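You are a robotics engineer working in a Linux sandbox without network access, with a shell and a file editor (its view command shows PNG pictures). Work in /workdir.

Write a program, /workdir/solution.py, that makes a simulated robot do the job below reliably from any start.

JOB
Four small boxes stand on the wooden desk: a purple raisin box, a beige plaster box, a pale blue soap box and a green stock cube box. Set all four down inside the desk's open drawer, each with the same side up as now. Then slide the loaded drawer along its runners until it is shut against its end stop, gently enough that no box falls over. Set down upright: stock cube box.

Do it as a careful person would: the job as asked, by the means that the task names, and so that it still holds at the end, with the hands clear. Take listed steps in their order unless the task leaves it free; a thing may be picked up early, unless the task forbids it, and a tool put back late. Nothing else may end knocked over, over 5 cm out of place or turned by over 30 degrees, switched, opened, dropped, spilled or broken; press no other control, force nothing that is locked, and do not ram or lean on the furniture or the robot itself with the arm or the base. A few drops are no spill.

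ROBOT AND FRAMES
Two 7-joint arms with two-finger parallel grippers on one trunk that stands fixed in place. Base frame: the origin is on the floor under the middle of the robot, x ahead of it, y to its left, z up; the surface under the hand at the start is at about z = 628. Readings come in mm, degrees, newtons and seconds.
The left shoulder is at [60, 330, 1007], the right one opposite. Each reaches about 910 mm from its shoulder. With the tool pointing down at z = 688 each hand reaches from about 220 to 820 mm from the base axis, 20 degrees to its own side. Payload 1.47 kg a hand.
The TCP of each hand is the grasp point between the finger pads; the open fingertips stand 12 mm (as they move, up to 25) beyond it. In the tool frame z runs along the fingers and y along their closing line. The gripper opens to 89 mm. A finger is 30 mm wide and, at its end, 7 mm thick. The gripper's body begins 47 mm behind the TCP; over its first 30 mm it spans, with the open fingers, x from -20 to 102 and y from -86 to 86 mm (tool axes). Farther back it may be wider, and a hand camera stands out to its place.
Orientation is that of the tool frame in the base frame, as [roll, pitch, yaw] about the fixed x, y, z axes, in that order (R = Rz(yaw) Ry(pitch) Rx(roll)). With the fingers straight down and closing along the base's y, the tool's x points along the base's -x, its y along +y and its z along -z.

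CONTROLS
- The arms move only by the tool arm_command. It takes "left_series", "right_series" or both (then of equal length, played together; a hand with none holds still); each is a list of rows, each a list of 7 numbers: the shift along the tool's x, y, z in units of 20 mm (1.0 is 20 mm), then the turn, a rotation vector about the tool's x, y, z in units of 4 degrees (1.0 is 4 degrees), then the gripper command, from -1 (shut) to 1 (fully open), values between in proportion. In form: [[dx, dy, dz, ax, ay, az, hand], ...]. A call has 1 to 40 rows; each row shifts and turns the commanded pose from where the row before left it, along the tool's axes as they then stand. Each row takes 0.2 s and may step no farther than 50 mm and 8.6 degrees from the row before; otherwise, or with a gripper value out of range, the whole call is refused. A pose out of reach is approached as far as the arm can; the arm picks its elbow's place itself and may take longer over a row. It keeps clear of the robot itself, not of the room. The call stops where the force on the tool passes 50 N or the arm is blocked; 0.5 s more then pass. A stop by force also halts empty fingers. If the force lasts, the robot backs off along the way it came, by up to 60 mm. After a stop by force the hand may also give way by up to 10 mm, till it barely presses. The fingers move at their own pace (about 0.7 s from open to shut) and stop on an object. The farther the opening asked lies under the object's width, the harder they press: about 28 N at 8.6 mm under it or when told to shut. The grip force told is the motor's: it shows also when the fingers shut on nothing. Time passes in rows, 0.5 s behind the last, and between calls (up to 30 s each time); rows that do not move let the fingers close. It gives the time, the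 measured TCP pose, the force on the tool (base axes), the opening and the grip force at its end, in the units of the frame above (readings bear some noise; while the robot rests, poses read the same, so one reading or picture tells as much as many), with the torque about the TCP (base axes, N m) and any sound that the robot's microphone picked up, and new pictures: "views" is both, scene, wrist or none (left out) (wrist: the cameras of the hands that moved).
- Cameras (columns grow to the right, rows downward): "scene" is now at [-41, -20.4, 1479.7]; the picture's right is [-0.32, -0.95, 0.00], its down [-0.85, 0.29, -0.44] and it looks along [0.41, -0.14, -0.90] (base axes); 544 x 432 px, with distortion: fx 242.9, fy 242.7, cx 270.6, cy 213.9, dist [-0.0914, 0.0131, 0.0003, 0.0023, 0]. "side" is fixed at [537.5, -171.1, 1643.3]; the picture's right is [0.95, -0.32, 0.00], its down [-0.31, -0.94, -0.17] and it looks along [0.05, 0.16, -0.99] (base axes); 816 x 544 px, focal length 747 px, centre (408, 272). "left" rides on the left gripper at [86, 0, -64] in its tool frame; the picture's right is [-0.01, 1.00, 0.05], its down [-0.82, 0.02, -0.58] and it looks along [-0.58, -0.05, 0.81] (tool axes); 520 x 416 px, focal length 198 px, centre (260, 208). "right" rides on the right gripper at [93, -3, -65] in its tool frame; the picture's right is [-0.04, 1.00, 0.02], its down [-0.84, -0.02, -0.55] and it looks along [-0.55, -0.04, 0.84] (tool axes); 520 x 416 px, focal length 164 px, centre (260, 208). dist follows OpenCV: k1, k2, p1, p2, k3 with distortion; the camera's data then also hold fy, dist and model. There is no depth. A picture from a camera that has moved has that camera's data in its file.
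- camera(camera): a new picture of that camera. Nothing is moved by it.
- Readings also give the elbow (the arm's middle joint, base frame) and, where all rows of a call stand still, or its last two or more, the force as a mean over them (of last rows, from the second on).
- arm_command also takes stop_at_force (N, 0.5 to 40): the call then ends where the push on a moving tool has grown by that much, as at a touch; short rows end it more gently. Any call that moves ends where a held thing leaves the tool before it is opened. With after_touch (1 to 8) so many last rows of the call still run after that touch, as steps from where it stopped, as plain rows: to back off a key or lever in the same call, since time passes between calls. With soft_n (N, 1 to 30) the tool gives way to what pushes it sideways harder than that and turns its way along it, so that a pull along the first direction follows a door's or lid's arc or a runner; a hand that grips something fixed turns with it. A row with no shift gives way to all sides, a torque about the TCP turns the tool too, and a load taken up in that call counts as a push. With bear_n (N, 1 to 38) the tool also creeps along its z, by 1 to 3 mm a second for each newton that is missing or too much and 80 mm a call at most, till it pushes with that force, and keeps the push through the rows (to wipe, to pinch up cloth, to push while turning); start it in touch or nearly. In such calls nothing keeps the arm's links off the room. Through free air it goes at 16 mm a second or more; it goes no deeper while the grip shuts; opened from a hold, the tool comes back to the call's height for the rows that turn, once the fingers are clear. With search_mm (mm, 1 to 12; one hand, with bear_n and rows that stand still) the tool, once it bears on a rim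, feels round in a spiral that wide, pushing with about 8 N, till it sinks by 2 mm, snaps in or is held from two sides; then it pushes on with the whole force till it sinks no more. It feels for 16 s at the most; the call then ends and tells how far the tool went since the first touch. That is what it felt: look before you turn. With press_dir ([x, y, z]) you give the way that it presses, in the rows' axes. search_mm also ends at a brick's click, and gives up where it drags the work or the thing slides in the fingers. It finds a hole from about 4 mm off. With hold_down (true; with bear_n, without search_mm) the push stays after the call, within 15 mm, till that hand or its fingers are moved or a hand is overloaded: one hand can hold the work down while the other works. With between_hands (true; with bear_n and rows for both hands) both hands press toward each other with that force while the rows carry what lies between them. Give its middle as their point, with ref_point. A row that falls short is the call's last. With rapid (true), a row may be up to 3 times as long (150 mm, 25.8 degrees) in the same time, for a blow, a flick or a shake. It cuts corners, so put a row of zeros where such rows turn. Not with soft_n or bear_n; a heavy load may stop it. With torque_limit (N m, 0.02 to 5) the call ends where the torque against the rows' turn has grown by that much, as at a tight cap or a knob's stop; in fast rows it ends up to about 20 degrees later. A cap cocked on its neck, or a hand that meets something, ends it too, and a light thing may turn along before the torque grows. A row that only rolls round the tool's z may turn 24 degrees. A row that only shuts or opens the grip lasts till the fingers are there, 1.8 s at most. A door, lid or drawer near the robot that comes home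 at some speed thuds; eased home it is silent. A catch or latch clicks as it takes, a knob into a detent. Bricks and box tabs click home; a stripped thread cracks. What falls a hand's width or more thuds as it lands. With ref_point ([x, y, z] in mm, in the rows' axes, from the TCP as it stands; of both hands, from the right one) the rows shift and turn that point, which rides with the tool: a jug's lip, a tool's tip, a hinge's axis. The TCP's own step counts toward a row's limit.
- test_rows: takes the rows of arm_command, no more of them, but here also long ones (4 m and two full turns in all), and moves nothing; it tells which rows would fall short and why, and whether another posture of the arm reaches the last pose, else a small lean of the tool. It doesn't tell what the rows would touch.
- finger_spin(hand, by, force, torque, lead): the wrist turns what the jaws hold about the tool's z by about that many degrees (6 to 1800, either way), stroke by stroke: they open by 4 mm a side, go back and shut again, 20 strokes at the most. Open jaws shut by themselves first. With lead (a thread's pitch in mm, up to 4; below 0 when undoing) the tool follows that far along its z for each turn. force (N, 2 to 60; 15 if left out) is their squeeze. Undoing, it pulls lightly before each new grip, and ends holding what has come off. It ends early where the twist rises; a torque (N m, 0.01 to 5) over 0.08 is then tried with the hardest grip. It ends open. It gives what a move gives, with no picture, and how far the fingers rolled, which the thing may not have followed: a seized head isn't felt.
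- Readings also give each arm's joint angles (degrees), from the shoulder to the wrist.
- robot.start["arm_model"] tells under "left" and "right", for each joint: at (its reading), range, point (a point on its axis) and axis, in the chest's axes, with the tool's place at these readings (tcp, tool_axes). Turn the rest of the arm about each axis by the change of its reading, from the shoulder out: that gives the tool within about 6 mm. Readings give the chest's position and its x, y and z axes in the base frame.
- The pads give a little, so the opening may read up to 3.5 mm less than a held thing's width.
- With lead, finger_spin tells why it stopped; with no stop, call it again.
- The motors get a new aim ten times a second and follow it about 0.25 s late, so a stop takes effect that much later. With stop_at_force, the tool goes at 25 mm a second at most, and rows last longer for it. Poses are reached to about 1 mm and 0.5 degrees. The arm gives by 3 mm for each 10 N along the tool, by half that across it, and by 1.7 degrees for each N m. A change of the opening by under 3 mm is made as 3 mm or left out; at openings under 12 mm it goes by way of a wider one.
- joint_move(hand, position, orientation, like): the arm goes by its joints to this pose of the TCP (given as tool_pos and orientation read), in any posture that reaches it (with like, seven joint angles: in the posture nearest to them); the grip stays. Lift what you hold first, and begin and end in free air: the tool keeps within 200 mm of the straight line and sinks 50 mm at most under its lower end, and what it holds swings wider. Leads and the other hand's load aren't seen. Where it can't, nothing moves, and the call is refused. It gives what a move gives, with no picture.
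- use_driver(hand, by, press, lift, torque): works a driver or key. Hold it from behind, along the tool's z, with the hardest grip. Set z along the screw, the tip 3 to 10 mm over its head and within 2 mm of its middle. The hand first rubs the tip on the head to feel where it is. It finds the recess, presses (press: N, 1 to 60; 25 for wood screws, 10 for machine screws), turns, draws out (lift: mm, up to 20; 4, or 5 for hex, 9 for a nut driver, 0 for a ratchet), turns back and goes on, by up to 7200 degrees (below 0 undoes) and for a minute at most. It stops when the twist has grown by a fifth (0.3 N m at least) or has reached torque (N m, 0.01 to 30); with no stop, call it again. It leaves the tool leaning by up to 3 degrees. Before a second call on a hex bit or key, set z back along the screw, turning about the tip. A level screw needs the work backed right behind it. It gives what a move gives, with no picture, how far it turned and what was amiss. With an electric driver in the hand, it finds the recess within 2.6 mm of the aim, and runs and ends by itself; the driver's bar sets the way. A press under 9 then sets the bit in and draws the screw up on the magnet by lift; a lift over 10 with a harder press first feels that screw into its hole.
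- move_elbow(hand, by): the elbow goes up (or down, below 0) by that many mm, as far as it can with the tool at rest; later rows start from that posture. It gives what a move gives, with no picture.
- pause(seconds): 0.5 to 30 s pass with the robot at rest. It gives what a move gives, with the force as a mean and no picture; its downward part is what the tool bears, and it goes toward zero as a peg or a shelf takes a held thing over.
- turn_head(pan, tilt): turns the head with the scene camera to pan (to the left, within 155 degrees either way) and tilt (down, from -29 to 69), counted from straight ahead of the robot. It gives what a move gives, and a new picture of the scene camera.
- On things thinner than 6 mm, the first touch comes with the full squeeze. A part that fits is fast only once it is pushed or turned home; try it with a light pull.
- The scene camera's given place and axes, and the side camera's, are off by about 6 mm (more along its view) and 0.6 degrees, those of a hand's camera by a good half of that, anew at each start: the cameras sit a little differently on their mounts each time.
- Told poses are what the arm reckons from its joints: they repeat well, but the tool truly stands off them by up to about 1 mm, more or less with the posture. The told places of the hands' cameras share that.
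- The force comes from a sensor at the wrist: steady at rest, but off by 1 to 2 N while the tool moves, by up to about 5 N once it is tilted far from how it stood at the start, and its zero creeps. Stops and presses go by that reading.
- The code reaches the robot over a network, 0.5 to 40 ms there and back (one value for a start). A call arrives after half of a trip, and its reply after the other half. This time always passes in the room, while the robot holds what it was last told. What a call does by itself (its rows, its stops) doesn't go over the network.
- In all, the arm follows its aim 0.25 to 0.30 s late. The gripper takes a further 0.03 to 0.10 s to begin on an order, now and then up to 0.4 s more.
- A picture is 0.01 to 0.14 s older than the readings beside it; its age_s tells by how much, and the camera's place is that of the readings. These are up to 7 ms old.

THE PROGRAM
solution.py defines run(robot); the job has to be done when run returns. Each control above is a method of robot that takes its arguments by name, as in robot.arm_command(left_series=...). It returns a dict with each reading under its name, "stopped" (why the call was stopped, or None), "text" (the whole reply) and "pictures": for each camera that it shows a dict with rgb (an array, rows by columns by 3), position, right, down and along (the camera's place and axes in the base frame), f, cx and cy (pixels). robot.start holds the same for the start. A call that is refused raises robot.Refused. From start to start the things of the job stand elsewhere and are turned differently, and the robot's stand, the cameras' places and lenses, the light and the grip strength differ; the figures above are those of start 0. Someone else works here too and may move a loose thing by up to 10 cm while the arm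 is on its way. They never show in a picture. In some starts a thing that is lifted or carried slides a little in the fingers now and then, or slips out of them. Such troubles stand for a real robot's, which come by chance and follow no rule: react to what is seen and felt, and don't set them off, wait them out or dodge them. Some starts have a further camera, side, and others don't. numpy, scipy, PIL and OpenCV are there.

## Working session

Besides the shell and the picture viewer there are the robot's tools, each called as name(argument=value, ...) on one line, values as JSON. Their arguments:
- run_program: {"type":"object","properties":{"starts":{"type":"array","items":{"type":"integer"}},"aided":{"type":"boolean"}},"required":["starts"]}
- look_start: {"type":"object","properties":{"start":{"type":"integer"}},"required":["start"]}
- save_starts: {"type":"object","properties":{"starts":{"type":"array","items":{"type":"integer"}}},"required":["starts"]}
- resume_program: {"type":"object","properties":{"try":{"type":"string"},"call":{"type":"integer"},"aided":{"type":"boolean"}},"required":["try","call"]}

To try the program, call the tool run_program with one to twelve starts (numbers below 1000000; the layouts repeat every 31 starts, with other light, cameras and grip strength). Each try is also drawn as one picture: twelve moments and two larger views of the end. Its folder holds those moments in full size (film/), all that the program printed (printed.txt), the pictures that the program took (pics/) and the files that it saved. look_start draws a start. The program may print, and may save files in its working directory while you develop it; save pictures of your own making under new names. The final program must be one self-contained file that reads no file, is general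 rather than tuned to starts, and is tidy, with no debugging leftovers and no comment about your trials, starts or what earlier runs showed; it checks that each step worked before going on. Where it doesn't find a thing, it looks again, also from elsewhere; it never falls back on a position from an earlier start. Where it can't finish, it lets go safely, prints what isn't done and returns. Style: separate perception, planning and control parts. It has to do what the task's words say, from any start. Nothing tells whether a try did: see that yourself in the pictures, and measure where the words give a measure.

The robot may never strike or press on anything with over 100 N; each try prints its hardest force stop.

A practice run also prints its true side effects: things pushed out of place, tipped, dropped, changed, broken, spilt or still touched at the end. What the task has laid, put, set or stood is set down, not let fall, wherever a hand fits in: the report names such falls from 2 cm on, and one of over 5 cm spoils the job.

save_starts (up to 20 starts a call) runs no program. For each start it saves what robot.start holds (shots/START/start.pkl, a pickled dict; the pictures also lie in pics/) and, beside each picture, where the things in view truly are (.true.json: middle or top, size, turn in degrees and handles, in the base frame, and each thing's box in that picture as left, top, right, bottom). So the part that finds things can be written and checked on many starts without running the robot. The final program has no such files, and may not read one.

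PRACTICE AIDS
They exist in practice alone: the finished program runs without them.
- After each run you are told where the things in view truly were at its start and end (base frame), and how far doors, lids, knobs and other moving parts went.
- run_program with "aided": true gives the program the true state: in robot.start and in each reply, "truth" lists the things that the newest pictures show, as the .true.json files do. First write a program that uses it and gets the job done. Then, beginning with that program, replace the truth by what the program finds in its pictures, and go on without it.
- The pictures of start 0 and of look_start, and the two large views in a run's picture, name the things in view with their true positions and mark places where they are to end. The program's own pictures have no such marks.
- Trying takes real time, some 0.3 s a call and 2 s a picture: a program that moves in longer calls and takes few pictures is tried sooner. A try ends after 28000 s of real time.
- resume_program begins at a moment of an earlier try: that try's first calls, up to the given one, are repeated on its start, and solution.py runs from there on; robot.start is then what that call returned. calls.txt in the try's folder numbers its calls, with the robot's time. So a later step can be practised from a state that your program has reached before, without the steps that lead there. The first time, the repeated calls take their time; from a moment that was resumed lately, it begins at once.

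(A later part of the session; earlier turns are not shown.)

```bash
cd /workdir && ls && cat rep.sh && cat build.sh && wc -l src/*.py && ./rep.sh 011
```

```text
aided_job.py
bconf.py
bconf2.py
bdesk.py
bench.py
bench_make.py
blater.py
bsum.py
build.sh
bwrong.py
bwrong2.py
bwrong3.py
dev.py
devdrop.py
devtail.py
ed.py
meas.py
meas2.py
mont.py
pics
reach.py
rep.sh
runs
shots
solution.py
src
src_bak1
src_bak2
src_bak3
src_r11
src_r9
start0
summ.py
t1.py
t10.py
t11.py
t12.py
t13.py
t14.py
t15.py
t16.py
t17.py
t18.py
t19.py
t2.py
t20.py
t21.py
t22.py
t23.py
t24.py
t25.py
t26.py
t27.py
t28.py
t29.py
t3.py
t30.py
t31.py
t32.py
t33.py
t34.py
t35.py
t36.py
t37.py
t38.py
t4.py
t5.py
t6.py
t7.py
t8.py
t9.py
tplan.py
truthlib.py
tsim.py
v
vox.pkl
#!/bin/bash
# unusual lines of the runs of one batch
for d in $(ls -d /workdir/runs/$1* | sort -V); do echo "== $(basename $d)"; python - $d <<'P'
import sys,re
for l in open(sys.argv[1]+'/say.txt'):
    w=l.split(); k=w[2]; num=[float(x) for x in re.findall(r'-?\d+\.?\d*',l.split(']',1)[1])]
    show=True
    if k=='found': show='True' in l or num[0]<.6
    elif k=='side': show=True
    elif k=='err': show='TILT' in l or max(num[::2])>3
    elif k=='plan': show=num[0]>5 or 'rolls' in l
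    elif k=='confirm': show=num[0]<.3 or num[2]>7
    elif k=='grip': show=abs(num[0]-num[1]+1)>3 or num[2]<14 or max(map(abs,num[3:]))>4
    elif k=='held': show=max(map(abs,num[:3]))>9 or num[3]>9
    elif k=='set': show=not -3<num[0]<10
    elif k=='off': show=max(map(abs,num))>20
    elif k=='stroke': show=num[1]>3
    elif k=='pushed': show=num[1]>14
    elif k=='end': show=abs(num[0])>5 or 'True' not in l
    elif k=='HEARD': show=False
    elif k=='opening': show='True' in l and num[0]>24
    if show: print(l.rstrip()[:170])
P
done
#!/bin/bash
cd /workdir
if [ "$1" = final ]; then cat src/[a-f]_*.py | grep -v '#DEV$' > solution.py; else cat src/[a-f]_*.py devtail.py $2 > solution.py; fi
python -c "import solution" && wc -l solution.py
   155 src/a_geom.py
   373 src/b_models.py
   756 src/c_percept.py
   642 src/d_plan.py
   125 src/e_control.py
   417 src/f_job.py
  2468 total
== 011_start136
[0 #0] desk 2.05 0.89 255 [679.7 -27.2 735.5   0.1 247.9]
[38 #22]   err rai 86.8/-1
[42 #25] TROUBLE the raisin box does not show where it was expected
[63 #46] side raisin box [0. 0. 1.] [([0, 0, -1], -0.23), ([0, 0, -1], -0.02), ([0, 0, 1], 0.18), ([0, 0, 1], 0.7)]
[122 #78] grip 41.8 43.0 10.2 [0. 0. 0.]
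[162 #102] grip 28.4 30.4 7.8 [ 0.2 -0.2  0.1]
[202 #126] grip 64.4 65.1 6.2 [ 0.2 -0.1  0.7]
== 011_start138
[0 #0] desk 1.89 0.9 233 [787.6   3.3 739.7   0.7 226.3]
[0 #0] desk 1.0 0.33 27 [1034.2  423.5  740.2   -0.9  100. ]
[0 #0] desk 1.0 0.19 112 [776.1  72.2 736.8   0.4  17.3]
[80 #43] grip 28.9 29.7 8.7 [-0.6  0.3 -0.1]
[143 #73] drag plaster box left 8.5 [-109.8    6.8    0. ] [ 0.7 -0.  -0.7]
[164 #83] TROUBLE the fingertips did not land on the plaster box
[175 #94] side plaster box [0. 0. 1.] [([0, 0, -1], -0.14), ([0, 0, -1], 0.0), ([0, 0, 1], 0.1), ([0, 0, 1], 0.62)]
[175 #94] drag plaster box left inf [-109.7    7.8    0. ] [ 0.8 -0.  -0.6]
[211 #114] side plaster box [0. 0. 1.] [([0, 0, -1], -0.06), ([0, 0, -1], 0.0), ([0, 0, 1], 0.1), ([0, 0, 1], 0.6)]
[226 #124] grip 64.4 65.6 6.6 [-1.4  0.7 -0.2]
== 011_start139
[0 #0] desk 2.2 0.88 295 [536.4 373.1 742.5   0.8 275.6]
[38 #24] grip 28.8 29.9 7.4 [ 0.1 -0.3  0.1]
[78 #48] STOP arm_command stopped in row 2 (left hand): the held thing left the tool; the commanded pose is now the measured one
[80 #50] grip 64.0 66.6 7.6 [ 0.1 -0.2  0.4]
[115 #71] grip 41.6 42.8 10.4 [ 0.2 -0.2  0.2]
[117 #72] STOP arm_command stopped in row 5 (left hand): the held thing left the tool; the commanded pose is now the measured one
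[117 #72] TROUBLE the raisin box slipped out of the fingers
[137 #92] side raisin box [0. 0. 1.] [([0, 0, -1], -0.17), ([0, 0, -1], -0.05), ([0, 0, 1], -0.09), ([0, 0, 1], 0.34)]
[152 #102] grip 41.6 42.8 10.3 [ 0.4 -0.2  0.4]
[155 #104] STOP arm_command stopped in row 7 (left hand): the held thing left the tool; the commanded pose is now the measured one
[155 #104] TROUBLE the raisin box slipped out of the fingers
[176 #124] side raisin box [0. 0. 1.] [([0, 0, -1], -0.08), ([0, 0, -1], -0.11), ([0, 0, 1], 0.37), ([0, 0, 1], -0.13)]
[192 #134] grip 41.6 42.8 10.7 [ 0.4 -0.1  0.3]
[196 #136] STOP arm_command stopped in row 6 (left hand): the held thing left the tool; the commanded pose is now the measured one
[196 #136] TROUBLE the raisin box slipped out of the fingers
[217 #156] side raisin box [0. 0. 1.] [([0, 0, -1], -0.1), ([0, 0, -1], -0.11), ([0, 0, 1], 0.35), ([0, 0, 1], -0.11)]
[234 #166] grip 41.6 42.8 10.8 [ 0.2 -0.1  0.5]
== 011_start141
[0 #0] desk 2.11 0.82 305 [548.  415.8 741.4   0.8 296.2]
[44 #25] grip 41.2 42.3 12.7 [0.  0.2 0.2]
[82 #48] grip 63.9 65.9 7.9 [-0.1 -0.1  0.4]
[124 #71] grip 28.5 29.6 7.2 [-0.4  0.1  0.4]
[126 #72] STOP arm_command stopped in row 4 (left hand): the held thing left the tool; the commanded pose is now the measured one
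[126 #72] TROUBLE the stock cube box slipped out of the fingers
[147 #92] side stock cube box [0. 0. 1.] [([0, 0, -1], -0.07), ([0, 0, -1], -0.18), ([0, 0, 1], 0.08), ([0, 0, 1], 0.36)]
[164 #102] grip 28.5 29.3 7.8 [-0.2  0.   0.2]
[167 #104] STOP arm_command stopped in row 6 (left hand): the held thing left the tool; the commanded pose is now the measured one
[167 #104] TROUBLE the stock cube box slipped out of the fingers
[187 #123] side stock cube box [0. 0. 1.] [([0, 0, -1], -0.02), ([0, 0, -1], -0.21), ([0, 0, 1], 0.08), ([0, 0, 1], 0.34)]
[205 #133] grip 28.8 29.6 6.6 [-0.5  0.2  0.2]
== 011_start143
[0 #0] desk 2.26 0.93 320 [ 503.4 -169.4  733.    -0.1  276.3]
[38 #23] grip 41.5 42.7 9.5 [0.  0.1 0.3]
[81 #47] grip 28.5 29.9 9.0 [ 1.2 -0.1  3.1]
[92 #51]   held [  0.2   0.7 -29. ] 0
[95 #53] set 29.1 [-0.3  0.   0.7] 28.5
[105 #57]   held [ -0.3  -0.  -18.5] 0
[107 #59] set 17.6 [-0.1 -0.2  0.4] 28.5
[138 #81] grip 64.5 66.1 6.7 [-0.1  0.  -0.1]
[150 #85]   held [ -0.2  -1.  -10.1] 2
[154 #87] set 11.3 [-0.1 -0.1 -0.2] 63.9
[220 #127] stroke left 96.88505668126157 4.5 [  0.    0.   -1.    1.  -51.8 -23.5]
== 011_start146
[0 #0] desk 2.04 0.95 245 [738.  322.  746.2   1.6 294.4]
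[0 #0] desk 1.1 0.27 109 [579.2 830.6 739.6   0.  115.2]
[31 #18] confirm raisin box 0.09 74 4.0
[31 #18]   err rai 62.4/1
[31 #18] TROUBLE the raisin box does not show where it was expected
[55 #40] side raisin box [0. 0. 1.] [([0, 0, -1], -0.03), ([0, 0, -1], 0.01), ([0, 0, 1], 0.2), ([0, 0, 1], 0.53)]
[74 #50] grip 28.8 29.2 6.8 [0.2 0.3 0.5]
[112 #71] grip 64.0 64.6 8.4 [-0.1 -0.1  0.3]
[149 #93] grip 41.6 41.9 11.2 [-0.1 -0.2  0.2]
== 011_start147
[0 #0] desk 0.73 0.19 90 [ 568.4 1046.9  740.4    1.3  196.9]
[0 #0] desk 0.76 0.0 69 [470.  990.  740.    2.3 100. ]
[0 #0] desk 0.7 0.13 127 [459.5 845.6 740.1   0.6  55.9]
[0 #0] desk 0.79 0.06 158 [477.5 917.7 740.    0.8 120.7]
[16 #9] desk 1.78 0.79 416 [ 654.8 -103.5  741.2    0.8  202.8]
[16 #9] desk 0.95 0.11 190 [443.1 870.1 740.    0.6  52.1]
[16 #9] desk 0.93 0.24 80 [594.3 961.9 739.5   1.7 104.9]
[16 #9] desk 1.23 0.54 207 [818.9 460.1 739.6  -0.8   8.8]
[69 #34] grip 28.8 29.8 7.7 [0.2 0.1 0.6]
[123 #64] grip 64.3 65.4 7.6 [0.  0.3 0.6]
[126 #66] STOP arm_command stopped in row 6 (right hand): the held thing left the tool; the commanded pose is now the measured one
[126 #66] TROUBLE the plaster box slipped out of the fingers
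[147 #86] side plaster box [0. 0. 1.] [([0, 0, -1], 0.0), ([0, 0, -1], -0.06), ([0, 0, 1], -0.27), ([0, 0, 1], 0.23)]
[168 #100] grip 64.3 66.3 7.0 [0.3 0.6 0.2]
[212 #126] grip 59.5 60.7 9.5 [-0.1  0.7  0.8]
[332 #184] end 5.6 0.8 True False
[335 #185] end 5.6 0.9 True False
[344 #190] opening seen 36.0 True
== 011_start148
[0 #0] desk 2.17 0.9 377 [ 561.5 -116.8  741.    -0.   258. ]
[91 #51] grip 28.8 29.8 8.7 [ 0.9 -0.7  0. ]
[113 #62] plan plaster box right cost 6.5 tilt 37 gap 89
[140 #80] grip 66.1 65.2 12.3 [-1.1 -0.1  0.6]
[160 #91] plan soap box left cost 18.0 tilt 16 gap 73
[186 #107] grip 62.4 56.3 27.3 [-0.8 -0.7  2.3]
[190 #110] TROUBLE the fingers did not close on the soap box as expected
[202 #121] drag soap box right 13.9 [-28.2  28.3   0. ] [ 0.6 -0.4 -0.7]
[245 #146] side soap box [0. 0. 1.] [([0, 0, -1], -0.12), ([0, 0, -1], -0.15), ([0, 0, 1], 0.09), ([0, 0, 1], 0.46)]
[313 #183] stroke right 89.53212426695632 4.2 [  0.2   0.   -1.   -3.1  51.8 -54.3]
== 011_start149
[0 #0] desk 1.92 0.77 244 [772.7 460.7 744.8   1.7 280.4]
[0 #0] desk 1.63 0.72 178 [794.6 281.3 744.1   1.7 100.8]
[0 #0] desk 0.77 0.13 79 [ 557.2 1018.3  740.4   -0.6  100.8]
[0 #0] desk 0.95 0.22 131 [597.  954.4 739.5   0.1 165.8]
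[46 #25] TROUBLE the fingers met something on their way round the raisin box
[56 #35] side raisin box [0. 0. 1.] [([0, 0, -1], -0.12), ([0, 0, -1], -0.05), ([0, 0, 1], 0.14), ([0, 0, 1], 0.55)]
[76 #47] grip 41.6 42.6 13.5 [-0.2  0.   0.4]
[120 #70] grip 28.8 30.0 6.8 [0.2 0.  0.3]
[160 #93] grip 64.4 65.5 7.3 [ 0.1 -0.1  0.6]
[181 #104] plan soap box left cost 5.2 tilt 22 gap 89
[204 #118] STOP arm_command stopped in row 13 (left hand): the held thing left the tool; the commanded pose is now the measured one
[204 #118] TROUBLE the soap box slipped out of the fingers
[228 #139] side soap box [ 0.  0. -1.] [([0, 0, -1], -0.06), ([0, 0, -1], -0.13), ([0, 0, 1], -0.25), ([0, 0, 1], -0.2)]
[228 #139]   err rai 1.4/-1 sto 1.1/-0 pla 0.7/0 soa 193.9/-2
[228 #139] regrasp
[228 #139] plan soap box left cost 4.2 tilt 11 gap 88 rolls
[237 #142]   err soa 193.8/-2
[245 #147]   err soa 193.7/-2
[260 #152]   held [ 0.3 -3.9 -0.3] 90
[270 #159] confirm soap box 0.97 74 8.5
[270 #159]   err soa 3.4/7 TILT90
[270 #159] TROUBLE the soap box does not show where it was expected
[298 #180] side soap box [0. 1. 0.] [([0, 1, 0], 0.32), ([0, 1, 0], 0.27), ([0, -1, 0], 0.02), ([0, -1, 0], 0.01)]
[298 #180]   err rai 1.0/-1 sto 0.8/-0 pla 0.5/0 soa 0.5/-0 TILT90
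[298 #180] plan soap box left cost 0.7 tilt 69 gap 88 rolls
[305 #184]   err soa 0.5/-0 TILT90
[305 #184] TROUBLE the soap box does not show where it was expected
[329 #205] side soap box [0. 1. 0.] [([0, 1, 0], 0.34), ([0, 1, 0], 0.23), ([0, -1, 0], 0.01), ([0, -1, 0], 0.02)]
[329 #205]   err rai 1.0/-0 sto 0.9/-0 pla 0.6/0 soa 0.4/0 TILT90
[329 #205] plan soap box left cost 0.7 tilt 69 gap 88 rolls
[336 #209]   err soa 0.5/-0 TILT90
[346 #214]   err soa 0.5/-0 TILT90
[361 #220]   held [19.7  2.7  0.2] 0
[373 #227]   err soa 18.7/-90
[373 #227] TROUBLE the soap box does not show where it was expected
[404 #250] side soap box [0. 0. 1.] [([0, 0, -1], -0.12), ([0, 0, -1], -0.19), ([0, 0, 1], 0.56), ([0, 0, 1], -0.09)]
== 011_start151
[0 #0] desk 2.18 0.94 234 [583.4 -39.7 733.3   0.1 209.8]
[46 #29] grip 28.4 30.2 10.6 [0.  0.2 0.1]
[125 #71] grip 41.6 43.3 10.3 [1.2 0.2 0.1]
[146 #82] drag plaster box left 7.5 [-104.2   35.2    0. ] [ 0.6 -0.1 -0.8]
[188 #104] side plaster box [0. 0. 1.] [([0, 0, -1], -0.03), ([0, 0, -1], 0.0), ([0, 0, 1], 0.17), ([0, 0, 1], 0.51)]
[206 #116] grip 64.0 65.9 10.3 [-0.8  0.6  3.7]
[256 #138] no path left
== 011_start153
[0 #0] desk 2.01 0.8 239 [522.4 474.6 737.    0.8 257.8]
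[42 #26] grip 41.1 42.5 12.4 [-0.3  0.3  0.2]
[84 #51] grip 63.9 65.4 7.0 [-0.1  0.2  0.5]
[125 #76] grip 28.9 29.7 7.5 [-0.1  0.2 -0.1]
== 011_start155
[0 #0] desk 2.22 0.92 287 [ 575.4 -169.5  737.8    0.1  277.5]
[46 #25] grip 59.2 60.1 10.5 [-1.5 -0.6  3.6]
[96 #54] grip 28.8 30.0 7.1 [0.4 0.2 0.5]
[155 #86] plan plaster box right cost 5.9 tilt 14 gap 89
[183 #105] grip 64.4 66.2 6.9 [-0.1 -0.2  0.5]
[232 #133] stroke right 97.32382322777508 4.9 [  0.2   0.   -1.   -3.1  51.8 -26.6]
```

```bash
cd /workdir && cat src/a_geom.py src/b_models.py src/e_control.py
```

```text
"""Put four small boxes into the desk's open drawer and slide the drawer shut.

The file has five parts: geometry and models, perception, planning, control, and the job.
Lengths are in mm and angles in radians, unless a name says otherwise.

The desk frame has its origin on the desk's top, at the front edge over the middle of the
drawer; its x runs toward the back of the desk, y to the left and z up.
"""
import functools
import itertools
from collections import Counter
from dataclasses import dataclass, field, replace

import cv2
import numpy as np
from scipy import ndimage
from scipy.sparse.csgraph import dijkstra
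from scipy.spatial.distance import cdist
from scipy.spatial.transform import Rotation

# ======================================================================================
# Geometry and models
# ======================================================================================

HANDS = ("left", "right")
DEG = np.pi / 180
X, Y, Z = np.eye(3)


def other(hand):
    return HANDS[1 - HANDS.index(hand)]


def shift(x=0.0, y=0.0, z=0.0):
    """A translation as a 4 x 4 pose; arrays give a stack of poses."""
    offset = np.stack(np.broadcast_arrays(x, y, z), -1)
    pose = np.tile(np.eye(4), offset.shape[:-1] + (1, 1))
    pose[..., :3, 3] = offset
    return pose


def turn(axis, angle):
    """A rotation about a unit axis as a 4 x 4 pose; an array gives a stack of poses."""
    k = np.zeros((4, 4))
    k[:3, :3] = [[0, -axis[2], axis[1]], [axis[2], 0, -axis[0]], [-axis[1], axis[0], 0]]
    angle = np.asarray(angle, float)[..., None, None]
    return np.eye(4) + np.sin(angle) * k + (1 - np.cos(angle)) * (k @ k)


def make_pose(position, rotation):
    pose = np.eye(4)
    pose[:3, :3], pose[:3, 3] = rotation, position
    return pose


def level_pose(x, y, z, yaw):
    return shift(x, y, z) @ turn(Z, yaw)


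def inverse(pose):
    return np.linalg.inv(pose)


def apply(pose, points):
    """Points (n, 3) carried by one pose or by a stack of poses."""
    return points @ np.swapaxes(pose[..., :3, :3], -1, -2) + pose[..., None, :3, 3]


def norm(vectors):
    return np.sqrt(np.einsum("...i,...i->...", vectors, vectors))


def rotation_vector(matrix):
    return Rotation.from_matrix(matrix).as_rotvec()


def between(start, end, steps):
    """Poses evenly along the straight way from start (left out) to end."""
    share = np.arange(1, steps + 1)[:, None] / steps
    poses = shift(*(start[:3, 3] + share * (end[:3, 3] - start[:3, 3])).T)
    swing = rotation_vector(start[:3, :3].T @ end[:3, :3])
    poses[:, :3, :3] = start[:3, :3] @ Rotation.from_rotvec(share * swing).as_matrix()
    return poses


def grid(*axes):
    """Every combination of the given values, as one flat array for each axis."""
    return [a.ravel() for a in np.meshgrid(*axes, indexing="ij")]


def lattice(xs, ys, z, step):
    """A table of points that covers a level rectangle."""
    x, y = np.meshgrid(*(np.arange(low, max(low, high) + 1e-6, step) for low, high in (xs, ys)),
                       indexing="ij")
    return np.dstack([x, y, np.full(x.shape, z)])


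def spread_out(points, ranked, count):
    """The first few of the ranked indices whose points lie well apart."""
    ranked, picked = np.array(ranked, int), []
    while len(ranked) and len(picked) < count:
        picked.append(ranked[0])
        ranked = ranked[norm(points[ranked] - points[ranked[0]]) > 35]
    return picked


CORNERS = np.array(list(itertools.product((-1.0, 1.0), repeat=3)))
EDGES = np.array([pair for pair in itertools.combinations(range(8), 2)
                  if norm(CORNERS[pair[0]] - CORNERS[pair[1]]) == 2])
ROLLS = [make_pose(0, np.round(axes)) for axes in Rotation.create_group("O").as_matrix()]


@dataclass(eq=False)
class Block:
    """A cuboid, by the pose of its middle and its half sizes."""
    pose: np.ndarray
    half: np.ndarray

    @staticmethod
    def spanning(frame, xs, ys, zs):
        ends = np.array([xs, ys, zs], float)
        return Block(frame @ shift(*ends.mean(1)), np.abs(ends[:, 1] - ends[:, 0]) / 2)

    def local(self, points):
        return (points - self.pose[:3, 3]) @ self.pose[:3, :3]

    def at(self, shares):
        """Points given in shares (-1 to 1) of the half sizes."""
        return apply(self.pose, shares * self.half)

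    def grown(self, by):
        return Block(self.pose, self.half + by)

    def distance(self, points):
        over = np.abs(self.local(points)) - self.half
        deepest = np.maximum(np.maximum(over[..., 0], over[..., 1]), over[..., 2])
        return norm(np.maximum(over, 0)) + np.minimum(deepest, 0)

    def edges(self, count):
        """For `count` points on each edge: place, step to the next, and the two faces' normals."""
        one, two = CORNERS[EDGES.T]
        shares = one + ((np.arange(count) + 0.5) / count)[:, None, None] * (two - one)
        faces = np.array([np.diag(middle)[middle != 0] for middle in (one + two) / 2])
        steps = (two - one) * self.half / count
        axes = np.concatenate([steps[:, None], faces], 1) @ self.pose[:3, :3].T
        return np.concatenate([self.at(shares.reshape(-1, 3))[:, None],
                               np.tile(axes, (count, 1, 1))], 1)

    def hides(self, eye, points):
        """Which of the points the block hides from the eye."""
        start = self.local(eye)
        ray = self.local(points) - start + 1e-9
        one, two = (-self.half - start) / ray, (self.half - start) / ray
        enter, leave = np.minimum(one, two).max(-1), np.maximum(one, two).min(-1)
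        return (enter < leave) & (enter < 1) & (leave > 0)


# ---- The things of the job ----

BOX_SIZES = {"raisin box": (60, 42, 22), "plaster box": (100, 65, 25),
             "soap box": (88, 56, 30), "stock cube box": (70, 30, 50)}
# In newtons: the cartons that are not filled tight would be dented by more.
GRIP_FORCES = {"raisin box": 12, "plaster box": 8, "soap box": 15, "stock cube box": 8}


def heading(pose):
    return np.arctan2(pose[1, 0], pose[0, 0])


@dataclass(eq=False)
class Box(Block):
    """A box, with its steepest axis as z. `up` is the side that has to end on top."""
    name: str = ""
    up: np.ndarray = field(default_factory=Z.copy)
    askew: bool = False     # it leans or lies on something

    @property
    def middle(self):
        return self.pose[:3, 3]

    @property
    def rolls_needed(self):
        """The quarter turns, each about the fingers' closing line, that bring it right side up."""
        if abs(self.up[2]) > 0.5:
            return 0 if self.up[2] > 0 else 2
        return 1 if 2 * self.half @ np.abs(np.cross(self.up, Z)) < WIDEST_GRIP else 2

    def recast(self, roll):
        """The same box in the same place, with its axes named as they are after a roll."""
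        axes = np.round(roll[:3, :3])
        return replace(self, pose=self.pose @ roll.T, half=np.abs(axes) @ self.half,
                       up=axes @ self.up)

    @property
    def measures(self):
        """The middle of its foot, its heading, pitch and roll, and its half sizes."""
        x, y, z = self.pose[2, :3]
        return np.r_[self.at(-Z)[0], heading(self.pose), -np.arcsin(x), np.arctan2(y, z), self.half]

    @measures.setter
    def measures(self, values):
        self.half = values[6:]
        self.pose = (level_pose(*values[:4]) @ turn(Y, values[4]) @ turn(X, values[5])
                     @ shift(z=self.half[2]))

    def expected(self):
        """What the measures are taken to be before any picture, and how nearly."""
        half = np.sort(BOX_SIZES[self.name])[np.argsort(np.argsort(self.half))] / 2
        leaning = np.full(2, 0.3 if self.askew else 1e-5)
        return (np.r_[self.measures[:4], self.measures[4:6] * self.askew, half],
                np.r_[20, 20, 20, 0.3, leaning, 0.02 * half])

    def parts(self):
        """The blocks to trace in pictures, with their colours (if plain) and points to an edge."""
        top = Block(self.pose @ shift(z=self.half[2]), self.half * (1, 1, 1e-3))
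        return [(self, None, 6), (top, None, 11)]


def outline_balls(half):
    """Points over the surface of a cuboid, as balls without a radius."""
    shares = np.array(grid(*[np.linspace(-1, 1, int(h // 12) + 2) for h in half])).T
    shares = shares[(np.abs(shares) == 1).any(1)]
    return np.c_[shares * half, np.zeros(len(shares))]


@dataclass(eq=False)
class Desk:
    """The desk and its drawer. The sizes are first guesses, which the pictures refine."""
    frame: np.ndarray
    opening: float
    floor: float = -108.0
    left_end: float = 282.0
    slab: float = 27.0
    front_half: float = 217.0
    front_top: float = -30.5
    wall_half: float = 211.5
    wall_top: float = -46.0

    SIZES = ("floor", "left_end", "slab", "front_half", "front_top", "wall_half", "wall_top")
    USUAL_HEIGHT = 740.0
    FRONT_THICK = 19.0
    FRONT_HIGH = 88.0
    WALL = 12.0
    DEPTH = 700.0
    RECESS = 17.0       # of the shut drawer's face behind the desk's edge

    @property
    def measures(self):
        return np.r_[self.frame[:3, 3], heading(self.frame), self.opening,
                     [getattr(self, size) for size in self.SIZES]]

    @measures.setter
    def measures(self, values):
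        self.frame, self.opening = level_pose(*values[:4]), values[4]
        vars(self).update(zip(self.SIZES, values[5:]))

    def expected(self):
        x, y, _, yaw, opening = self.measures[:5]
        sizes = np.array([getattr(Desk, size) for size in self.SIZES])
        return (np.r_[x, y, self.USUAL_HEIGHT, yaw, opening, sizes],
                np.r_[20, 20, 5, 0.1, 20, 1 + 0.01 * np.abs(sizes)])

    def parts(self):
        near_top = self.block((0, 1200), (-700, self.left_end), (-self.slab, 0))
        body = self.block((self.face + self.FRONT_THICK, 200), (-self.wall_half, self.wall_half),
                          (self.floor - 8, self.wall_top))
        return [(near_top, ("veneer",), 60), (self.front(), ("veneer",), 16),
                (body, ("lining",), 24)]

    @property
    def face(self):
        return self.RECESS - self.opening

    @property
    def inside(self):
        """The x and y ranges of the drawer's floor that lie open to above."""
        half = self.wall_half - self.WALL
        return (self.face + self.FRONT_THICK + self.WALL, 0.0), (-half, half)

    def block(self, xs, ys, zs):
        return Block.spanning(self.frame, xs, ys, zs)

    def to_base(self, points):
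        return np.asarray(points, float) @ self.frame[:3, :3].T + self.frame[:3, 3]

    def local(self, points):
        return (points - self.frame[:3, 3]) @ self.frame[:3, :3]

    def top(self):
        return self.block((0, self.DEPTH), (-900, self.left_end), (-self.slab, 0))

    def front(self):
        return self.block((self.face, self.face + self.FRONT_THICK),
                          (-self.front_half, self.front_half),
                          (self.front_top - self.FRONT_HIGH, self.front_top))

    def walls(self):
        (near, _), (_, half) = self.inside
        heights = (self.floor - 8, self.wall_top)
        sides = [self.block((near - self.WALL, 60), (s * half, s * (half + self.WALL)), heights)
                 for s in (-1, 1)]
        return sides + [self.block((near - self.WALL, near), (-half, half), heights)]

    def knob(self):
        middle = self.front_top - self.FRONT_HIGH / 2
        return self.block((self.face - 33, self.face), (-14, 14), (middle - 14, middle + 14))

    def supports(self):
        """The desk's top and the drawer's floor."""
        (near, _), ys = self.inside
        return [self.top(), self.block((near, 60), ys, (self.floor - 15, self.floor))]

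    def underframe(self):
        return self.block((self.RECESS, self.DEPTH), (-900, self.left_end - 10), (-700, -self.slab))

    def flanks(self):
        """The underframe to either side of the drawer."""
        return [self.block((self.RECESS - 5, self.DEPTH), ys, (-700, -self.slab))
                for ys in ((-900, -self.wall_half), (self.wall_half, self.left_end - 10))]

    def fittings(self):
        return [self.front(), self.knob(), *self.walls(), self.underframe()]

    def screens(self):
        """What can hide the inside of the drawer."""
        return [self.top(), self.front(), *self.walls()]

    def keep_out(self):
        """Room that the job does not need, and where other furniture stands."""
        return [self.block((-500, 60), (-1500, -390), (-700, 290)),     # the seat at the desk
                self.block((50, 700), (-1500, -180), (0, 220)),         # the far end of the top
                self.block((510, 700), (-1500, 60), (0, 500)),          # the back of the top
                self.block((680, 900), (-1500, 2000), (-700, 1500)),    # the wall
                self.block((130, 700), (830, 2000), (-700, 1500))]      # the doorway

    def unexplored(self):
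        """Room where things may stand, for as long as it has not been looked over."""
        return [self.block((0, 700), (-900, 30), (0, 230)),
                self.block((-380, 700), (-300, 350), (-200, 110))]

    def beneath(self, point):
        """The nearest spot on the top or well within the drawer, in the desk frame."""
        x, y, _ = self.local(point)
        return (x, y, 0.0) if x > 25 else (self.inside[0][0] / 2, np.clip(y, -120, 120), self.floor)

    def holds(self, box):
        """Whether the box is in the drawer."""
        x, y, z = self.local(box.middle)
        return x > self.face and abs(y) < self.wall_half and z < 0

    def shuts_over(self, box):
        return self.holds(box) and self.local(box.at(CORNERS))[:, 2].max() < self.wall_top + 10

    def way_out(self, box):
        """The shift that takes a box in the drawer from under the top, so that it can rise."""
        under = max(self.local(box.at(CORNERS))[:, 0].max() + 6, 0) * self.holds(box)
        return min(under, 4) * Z - under * self.frame[:3, 0]


# ---- The robot ----

FULL_GAP = 88.8
WIDEST_GRIP = 80.0
DOWN = turn(Y, np.pi)


def knuckle_angle(gap):
    return np.arcsin((gap / 2 - 9) / 55)


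def fingertip(gap):
    """How far the fingertips stand beyond the TCP; the linkage swings them out as it shuts."""
    return 55 * np.cos(knuckle_angle(gap)) - 30


def pad_balls(gap):
    """The finger pads as rows of x, y, z and radius in the tool frame."""
    x, y, back = grid((-12.8, -4.3, 4.3, 12.8), (-1, 1), (3.2, 12, 22, 34))
    return np.c_[x, y * (gap / 2 + 3.2), fingertip(gap) - back, np.full(x.size, 3.2)]


def linkage_balls(gap):
    """What carries the pads."""
    tip, side, swing = fingertip(gap), gap / 2, knuckle_angle(gap) + 22 * DEG
    half = [(x, side + 8.5, tip - back, 4) for x in (-5, 5) for back in (14, 24, 34)]
    half += [(x, side + 11, tip - 46, 7) for x in (-9, 0, 9)]
    half += [(0, side + 18.5, tip - 53.5, 9), (0, side + 26, tip - 61, 9)]
    half += [(0, 35 + r * np.sin(swing), r * np.cos(swing) - 91, 11) for r in (30, 49)]
    return np.array(half + [(x, -y, z, r) for x, y, z, r in half])


def housing_balls(lens):
    """The gripper's body and what is mounted on it, given the camera's pose on the tool."""
    balls = [(x, y, -57, 13) for x in (-13, 13) for y in (-39, -13, 13, 39)]
    balls += [(x, y, -80, 21) for x in (-9, 9) for y in (-32, 0, 32)]
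    balls += [(x, y, -106, 26) for x in (-8, 8) for y in (-26, 0, 26)]
    balls += [(x, y, -132, 31) for x in (-7, 7) for y in (-18, 18)]
    balls += [(-46, y, z, 14) for y in (-7, 7) for z in (-91, -111)]
    balls += [(0, 0, -163, 41), (0, -44, -165, 14)]
    camera = lens[:3, 3] - 15 * lens[:3, 2]
    balls += [(*(camera + s * ([35, 0, -124] - camera)), 10) for s in (0.4, 0.6, 0.8)]
    return np.array(balls + [(*camera, 25)])


def carried(pose, balls):
    """Centres and radii of balls that ride on a pose or on a stack of poses."""
    return apply(pose, balls[:, :3]), balls[:, 3]


class Arm:
    """Kinematics and shape of one arm. The methods take stacks of postures or poses."""

    # Link number, centre (from the shoulder, with all joints at zero) and radius.
    SHAPE = [(1, 0, 0, 0, 68), (1, 0, 0, 80, 58), (1, 0, 0, 150, 56), (2, 0, 0, 220, 56),
             (2, 52, -22, 293, 56), (2, 52, 22, 293, 56), (3, -22, 0, 345, 56),
             (3, -25, 0, 410, 56), (4, -25, 0, 470, 58), (4, -25, 0, 530, 58),
             (4, -25, 0, 585, 60), (4, -25, -22, 636, 50), (4, -25, 22, 636, 50),
             (5, -101, 0, 628, 47), (5, -101, 0, 672, 45), (5, -70, 0, 660, 45)]
    LEVER = 300.0   # the shift that weighs as much as a turn of one radian

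    def __init__(self, model, chest, lens):
        self.rest = np.radians(model["at"])
        low, high = np.radians(model["range"]).T
        self.low, self.high = low + 8 * DEG, high - 8 * DEG
        self.low[[3, 5]] = 34 * DEG, -45 * DEG      # neither stretched out nor folded up
        self.high[[3, 5]] = 165 * DEG, 150 * DEG
        self.points = apply(chest, np.array(model["point"], float))
        axes = np.array(model["axis"], float) @ chest[:3, :3].T
        self.axes = axes / norm(axes)[:, None]
        tool_axes = Rotation.from_matrix(np.array(model["tool_axes"]).T).as_matrix()
        self.rest_tool = chest @ make_pose(model["tcp"], tool_axes)
        self.shoulder = self.points[0]
        self.sense = np.sign(self.axes[0, 2])
        self.lens = lens
        self.housing = housing_balls(lens)
        zero = self.links(np.zeros(7))
        self.shape = [(link, apply(inverse(zero[link]), (self.shoulder + centre)[None]))
                      for link, *centre, _ in self.SHAPE]
        self.radii = np.array([ball[-1] for ball in self.SHAPE], float)

    def links(self, q):
        """The motion of each link away from the rest posture."""
        frames, frame = [], np.eye(4)
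        for i, (point, axis) in enumerate(zip(self.points, self.axes)):
            step = turn(axis, q[..., i] - self.rest[i])
            step[..., :3, 3] = point - step[..., :3, :3] @ point
            frame = frame @ step
            frames.append(frame)
        return frames

    def tool(self, q):
        return self.links(q)[-1] @ self.rest_tool

    def hand_balls(self, gap):
        return np.vstack([pad_balls(gap), linkage_balls(gap), self.housing])

    def link_balls(self, q):
        frames = self.links(q)
        return np.concatenate([apply(frames[i], at) for i, at in self.shape], -2), self.radii

    def coarse_balls(self, q):
        """The whole arm in one posture, for the other arm to keep away from."""
        hand = np.array([(0, 0, -130, 65), (0, -40, -40, 62), (0, 40, -40, 62), (85, 0, -82, 40)])
        return np.vstack([np.column_stack(self.link_balls(q)),
                          np.column_stack(carried(self.tool(q), hand))])

    def _correction(self, q, goals, free):
        """One damped least-squares step toward the goals, and the distance left."""
        frames = np.stack(self.links(q), 1)
        tool = frames[:, -1] @ self.rest_tool
        axes = np.einsum("njab,jb->nja", frames[..., :3, :3], self.axes)
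        points = np.einsum("njab,jb->nja", frames[..., :3, :3], self.points) + frames[..., :3, 3]
        sweep = np.cross(axes, tool[:, None, :3, 3] - points) / self.LEVER
        columns = np.concatenate([sweep, axes], -1) * free[..., None]
        error = np.c_[(goals[:, :3, 3] - tool[:, :3, 3]) / self.LEVER,
                      rotation_vector(goals[:, :3, :3] @ tool[:, :3, :3].transpose(0, 2, 1))]
        square = columns.transpose(0, 2, 1) @ columns + 3e-4 * np.eye(6)
        step = (columns @ np.linalg.solve(square, error[..., None]))[..., 0]
        step *= np.minimum(1, 0.45 / (np.abs(step).max(1, keepdims=True) + 1e-9))
        return step, norm(error) * self.LEVER

    def solve(self, goals, seeds=None, slack=0.0, rounds=16):
        """Postures for the goals, from the seeds or else with the elbow up, and which reach."""
        q = self.elbow_up(goals) if seeds is None else np.broadcast_to(seeds, (len(goals), 7))
        q, free = q.copy(), np.ones((len(goals), 7))
        low, high = self.low - slack, self.high + slack
        busy = np.arange(len(goals))
        for _ in range(rounds):
            step, left = self._correction(q[busy], goals[busy], free[busy])
            busy, step = busy[left > 0.2], step[left > 0.2]
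            if not len(busy):
                break
            wanted = q[busy] + step
            q[busy] = np.clip(wanted, low, high)
            free[busy] = np.where(q[busy] == wanted, 1.0, 0.02)
        return q, ~np.isin(np.arange(len(goals)), busy)

    def follow(self, q, ways):
        """The postures along straight moves, given as (step, move, 4, 4), and which get through."""
        postures, through = [], np.ones(len(q), bool)
        for goals in ways:
            q, reached = self.solve(goals, q, slack=4 * DEG, rounds=6)
            through &= reached & (np.minimum(q - self.low, self.high - q).min(1) > -3.9 * DEG)
            postures.append(q)
        return np.array(postures), through

    def elbow_up(self, goals):
        """Rough postures for the goals, with the arm in a vertical plane."""
        wrist = goals[:, :3, 3] - 247 * goals[:, :3, 2] - self.shoulder
        bearing = np.arctan2(wrist[:, 1], wrist[:, 0])
        outward = goals[:, 0, 2] * np.cos(bearing) + goals[:, 1, 2] * np.sin(bearing)
        q = np.tile(np.radians([0.0, 15, 0, 105, 0, 60, 0]), (len(goals), 1))
        q[:, 0] = self.sense * bearing
        q[:, 5] -= np.arctan2(outward, -goals[:, 2, 2])
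        rest = self.tool(q)[:, :3, :3].transpose(0, 2, 1) @ goals[:, :3, :3]
        roll = np.arctan2(rest[:, 1, 0] - rest[:, 0, 1], rest[:, 0, 0] + rest[:, 1, 1])
        q[:, 6] = self.sense * roll
        return np.clip(q, self.low, self.high)

    def strain(self, q):
        """A cost for postures that are near a limit, stretched, or have the elbow swung out."""
        frames = self.links(q)
        elbow = apply(frames[2], self.points[3:4])[..., 0, :] - self.shoulder
        wrist = apply(frames[3], self.points[4:5])[..., 0, :] - self.shoulder
        across = np.cross(elbow, wrist)
        swung = np.abs(across[..., 2]) / norm(across)
        room = np.minimum(q - self.low, self.high - q)
        return (np.maximum(1 - room / (15 * DEG), 0) ** 2).sum(-1) * 1.5 + 4 * swung ** 2


# ======================================================================================
# Control
# ======================================================================================

class Trouble(Exception):
    """A step did not go as planned."""


class Body:
    """The robot's readings and motions, in poses, postures and views."""

    MOST_ROWS = 38
    GRIP_STIFFNESS = 2.5    # newtons for each mm that the opening lies under a carton's width

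    def __init__(self, robot):
        self.robot, self.reading = robot, dict(robot.start)
        chest = make_pose(self.reading["chest position"], np.array(self.reading["chest axes"]).T)
        self.arms, self.asked_gap = {}, {}
        self.mounts = {"scene": Mount(4, 0.4), "left": Mount(2, 0.22), "right": Mount(2, 0.22)}
        for hand in HANDS:
            lens = inverse(self.tool(hand)) @ camera_pose(robot.start["pictures"][hand])
            self.arms[hand] = Arm(robot.start["arm_model"][hand], chest, lens)
            self.asked_gap[hand] = self.gap(hand)
        self.first_views = {camera: self.view(camera, robot.start["pictures"][camera])
                            for camera in self.mounts}

    def _call(self, control, **arguments):
        """Runs a control and gives the reason why it was stopped, if any."""
        try:
            reply = getattr(self.robot, control)(**arguments)
        except self.robot.Refused as refusal:
            raise Trouble(f"{control} was refused: {refusal}") from refusal
        self.reading.update(reply)
        return reply["stopped"]

    def tool(self, hand):
        rotation = Rotation.from_euler("xyz", self.reading[f"{hand}_orientation"], degrees=True)
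        return make_pose(self.reading[f"{hand}_tool_pos"], rotation.as_matrix())

    def posture(self, hand):
        return np.radians(self.reading[f"{hand}_joint angles"])

    def gap(self, hand):
        return self.reading[f"{hand}_finger_gap"]

    def force(self, hand):
        return np.array(self.reading[f"{hand}_force"])

    def grip_force(self, hand):
        return self.reading[f"{hand}_grip_force"]

    def holds(self, hand):
        """Whether the fingers press on something other than each other."""
        return self.grip_force(hand) > 2 and self.gap(hand) > 15

    def view(self, camera, picture):
        balls = []
        for hand, arm in self.arms.items():
            balls += [np.column_stack(arm.link_balls(self.posture(hand))),
                      np.column_stack(carried(self.tool(hand), arm.hand_balls(self.gap(hand)))),
                      [(*(arm.shoulder - drop * Z), 60) for drop in (70, 140, 210)]]
        wide_open = camera in HANDS and self.gap(camera) > FULL_GAP - 1
        fingertips = Fingertips(self.tool(camera), self.gap(camera)) if wide_open else None
        return View(picture, self.mounts[camera], np.vstack(balls), fingertips)

    def look(self, camera):
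        """A picture taken once the robot has come to rest."""
        self.rest()
        self._call("camera", camera=camera)
        return self.view(camera, self.reading["pictures"][camera])

    def look_around(self, pan_degrees, tilt_degrees):
        self._call("turn_head", pan=pan_degrees, tilt=tilt_degrees)
        return self.look("scene")

    def rest(self):
        self._call("pause", seconds=0.5)

    def swing(self, hand, q):
        """Goes to a posture by the joints or, if that is refused, along the tool's way there."""
        way = self.arms[hand].tool(np.linspace(self.posture(hand), q, 12))
        angles = Rotation.from_matrix(way[-1, :3, :3]).as_euler("xyz", degrees=True)
        try:
            return self._call("joint_move", hand=hand, position=way[-1, :3, 3].tolist(),
                              orientation=angles.tolist(), like=np.degrees(q).tolist())
        except Trouble:
            say('joint_move refused')  #DEV
            return self.slide(hand, way[1:])

    def slide(self, hand, goals, speed=100.0, **limits):
        """Goes straight to a pose, or through a stack of poses, at `speed` mm a second."""
        poses = [self.tool(hand)]
        for goal in goals.reshape(-1, 4, 4):
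            way = inverse(poses[-1]) @ goal
            length = max(norm(way[:3, 3]), 200 * norm(rotation_vector(way[:3, :3])))
            poses.extend(between(poses[-1], goal, int(length / (0.2 * speed)) + 1))
        steps = inverse(poses[:-1]) @ poses[1:]
        rows = np.c_[steps[:, :3, 3] / 20, rotation_vector(steps[:, :3, :3]) / (4 * DEG)]
        for part in np.array_split(rows, len(rows) // self.MOST_ROWS + 1):
            stopped = self._play(hand, part, **limits)
            if stopped:
                return stopped
        return None

    def set_gap(self, hand, gap):
        self.asked_gap[hand] = float(np.clip(gap, 0, FULL_GAP))
        return self._play(hand, np.zeros((2, 6)))

    def squeeze(self, hand, width, force):
        """Shuts the fingers on a box of about this width, till they press with about this force."""
        gap, lacking = width, force
        for _ in range(3):
            gap -= lacking / self.GRIP_STIFFNESS
            self.set_gap(hand, width + 4)   # the fingers cannot make small steps
            self.set_gap(hand, gap)
            lacking = force - self.grip_force(hand)
            if lacking < force / 4:
                break

    def _play(self, hand, rows, **limits):
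        grip = min(2 * self.asked_gap[hand] / FULL_GAP - 1, 1.0)
        series = [row + [grip] for row in rows.tolist()]
        return self._call("arm_command", **{f"{hand}_series": series}, **limits)
```

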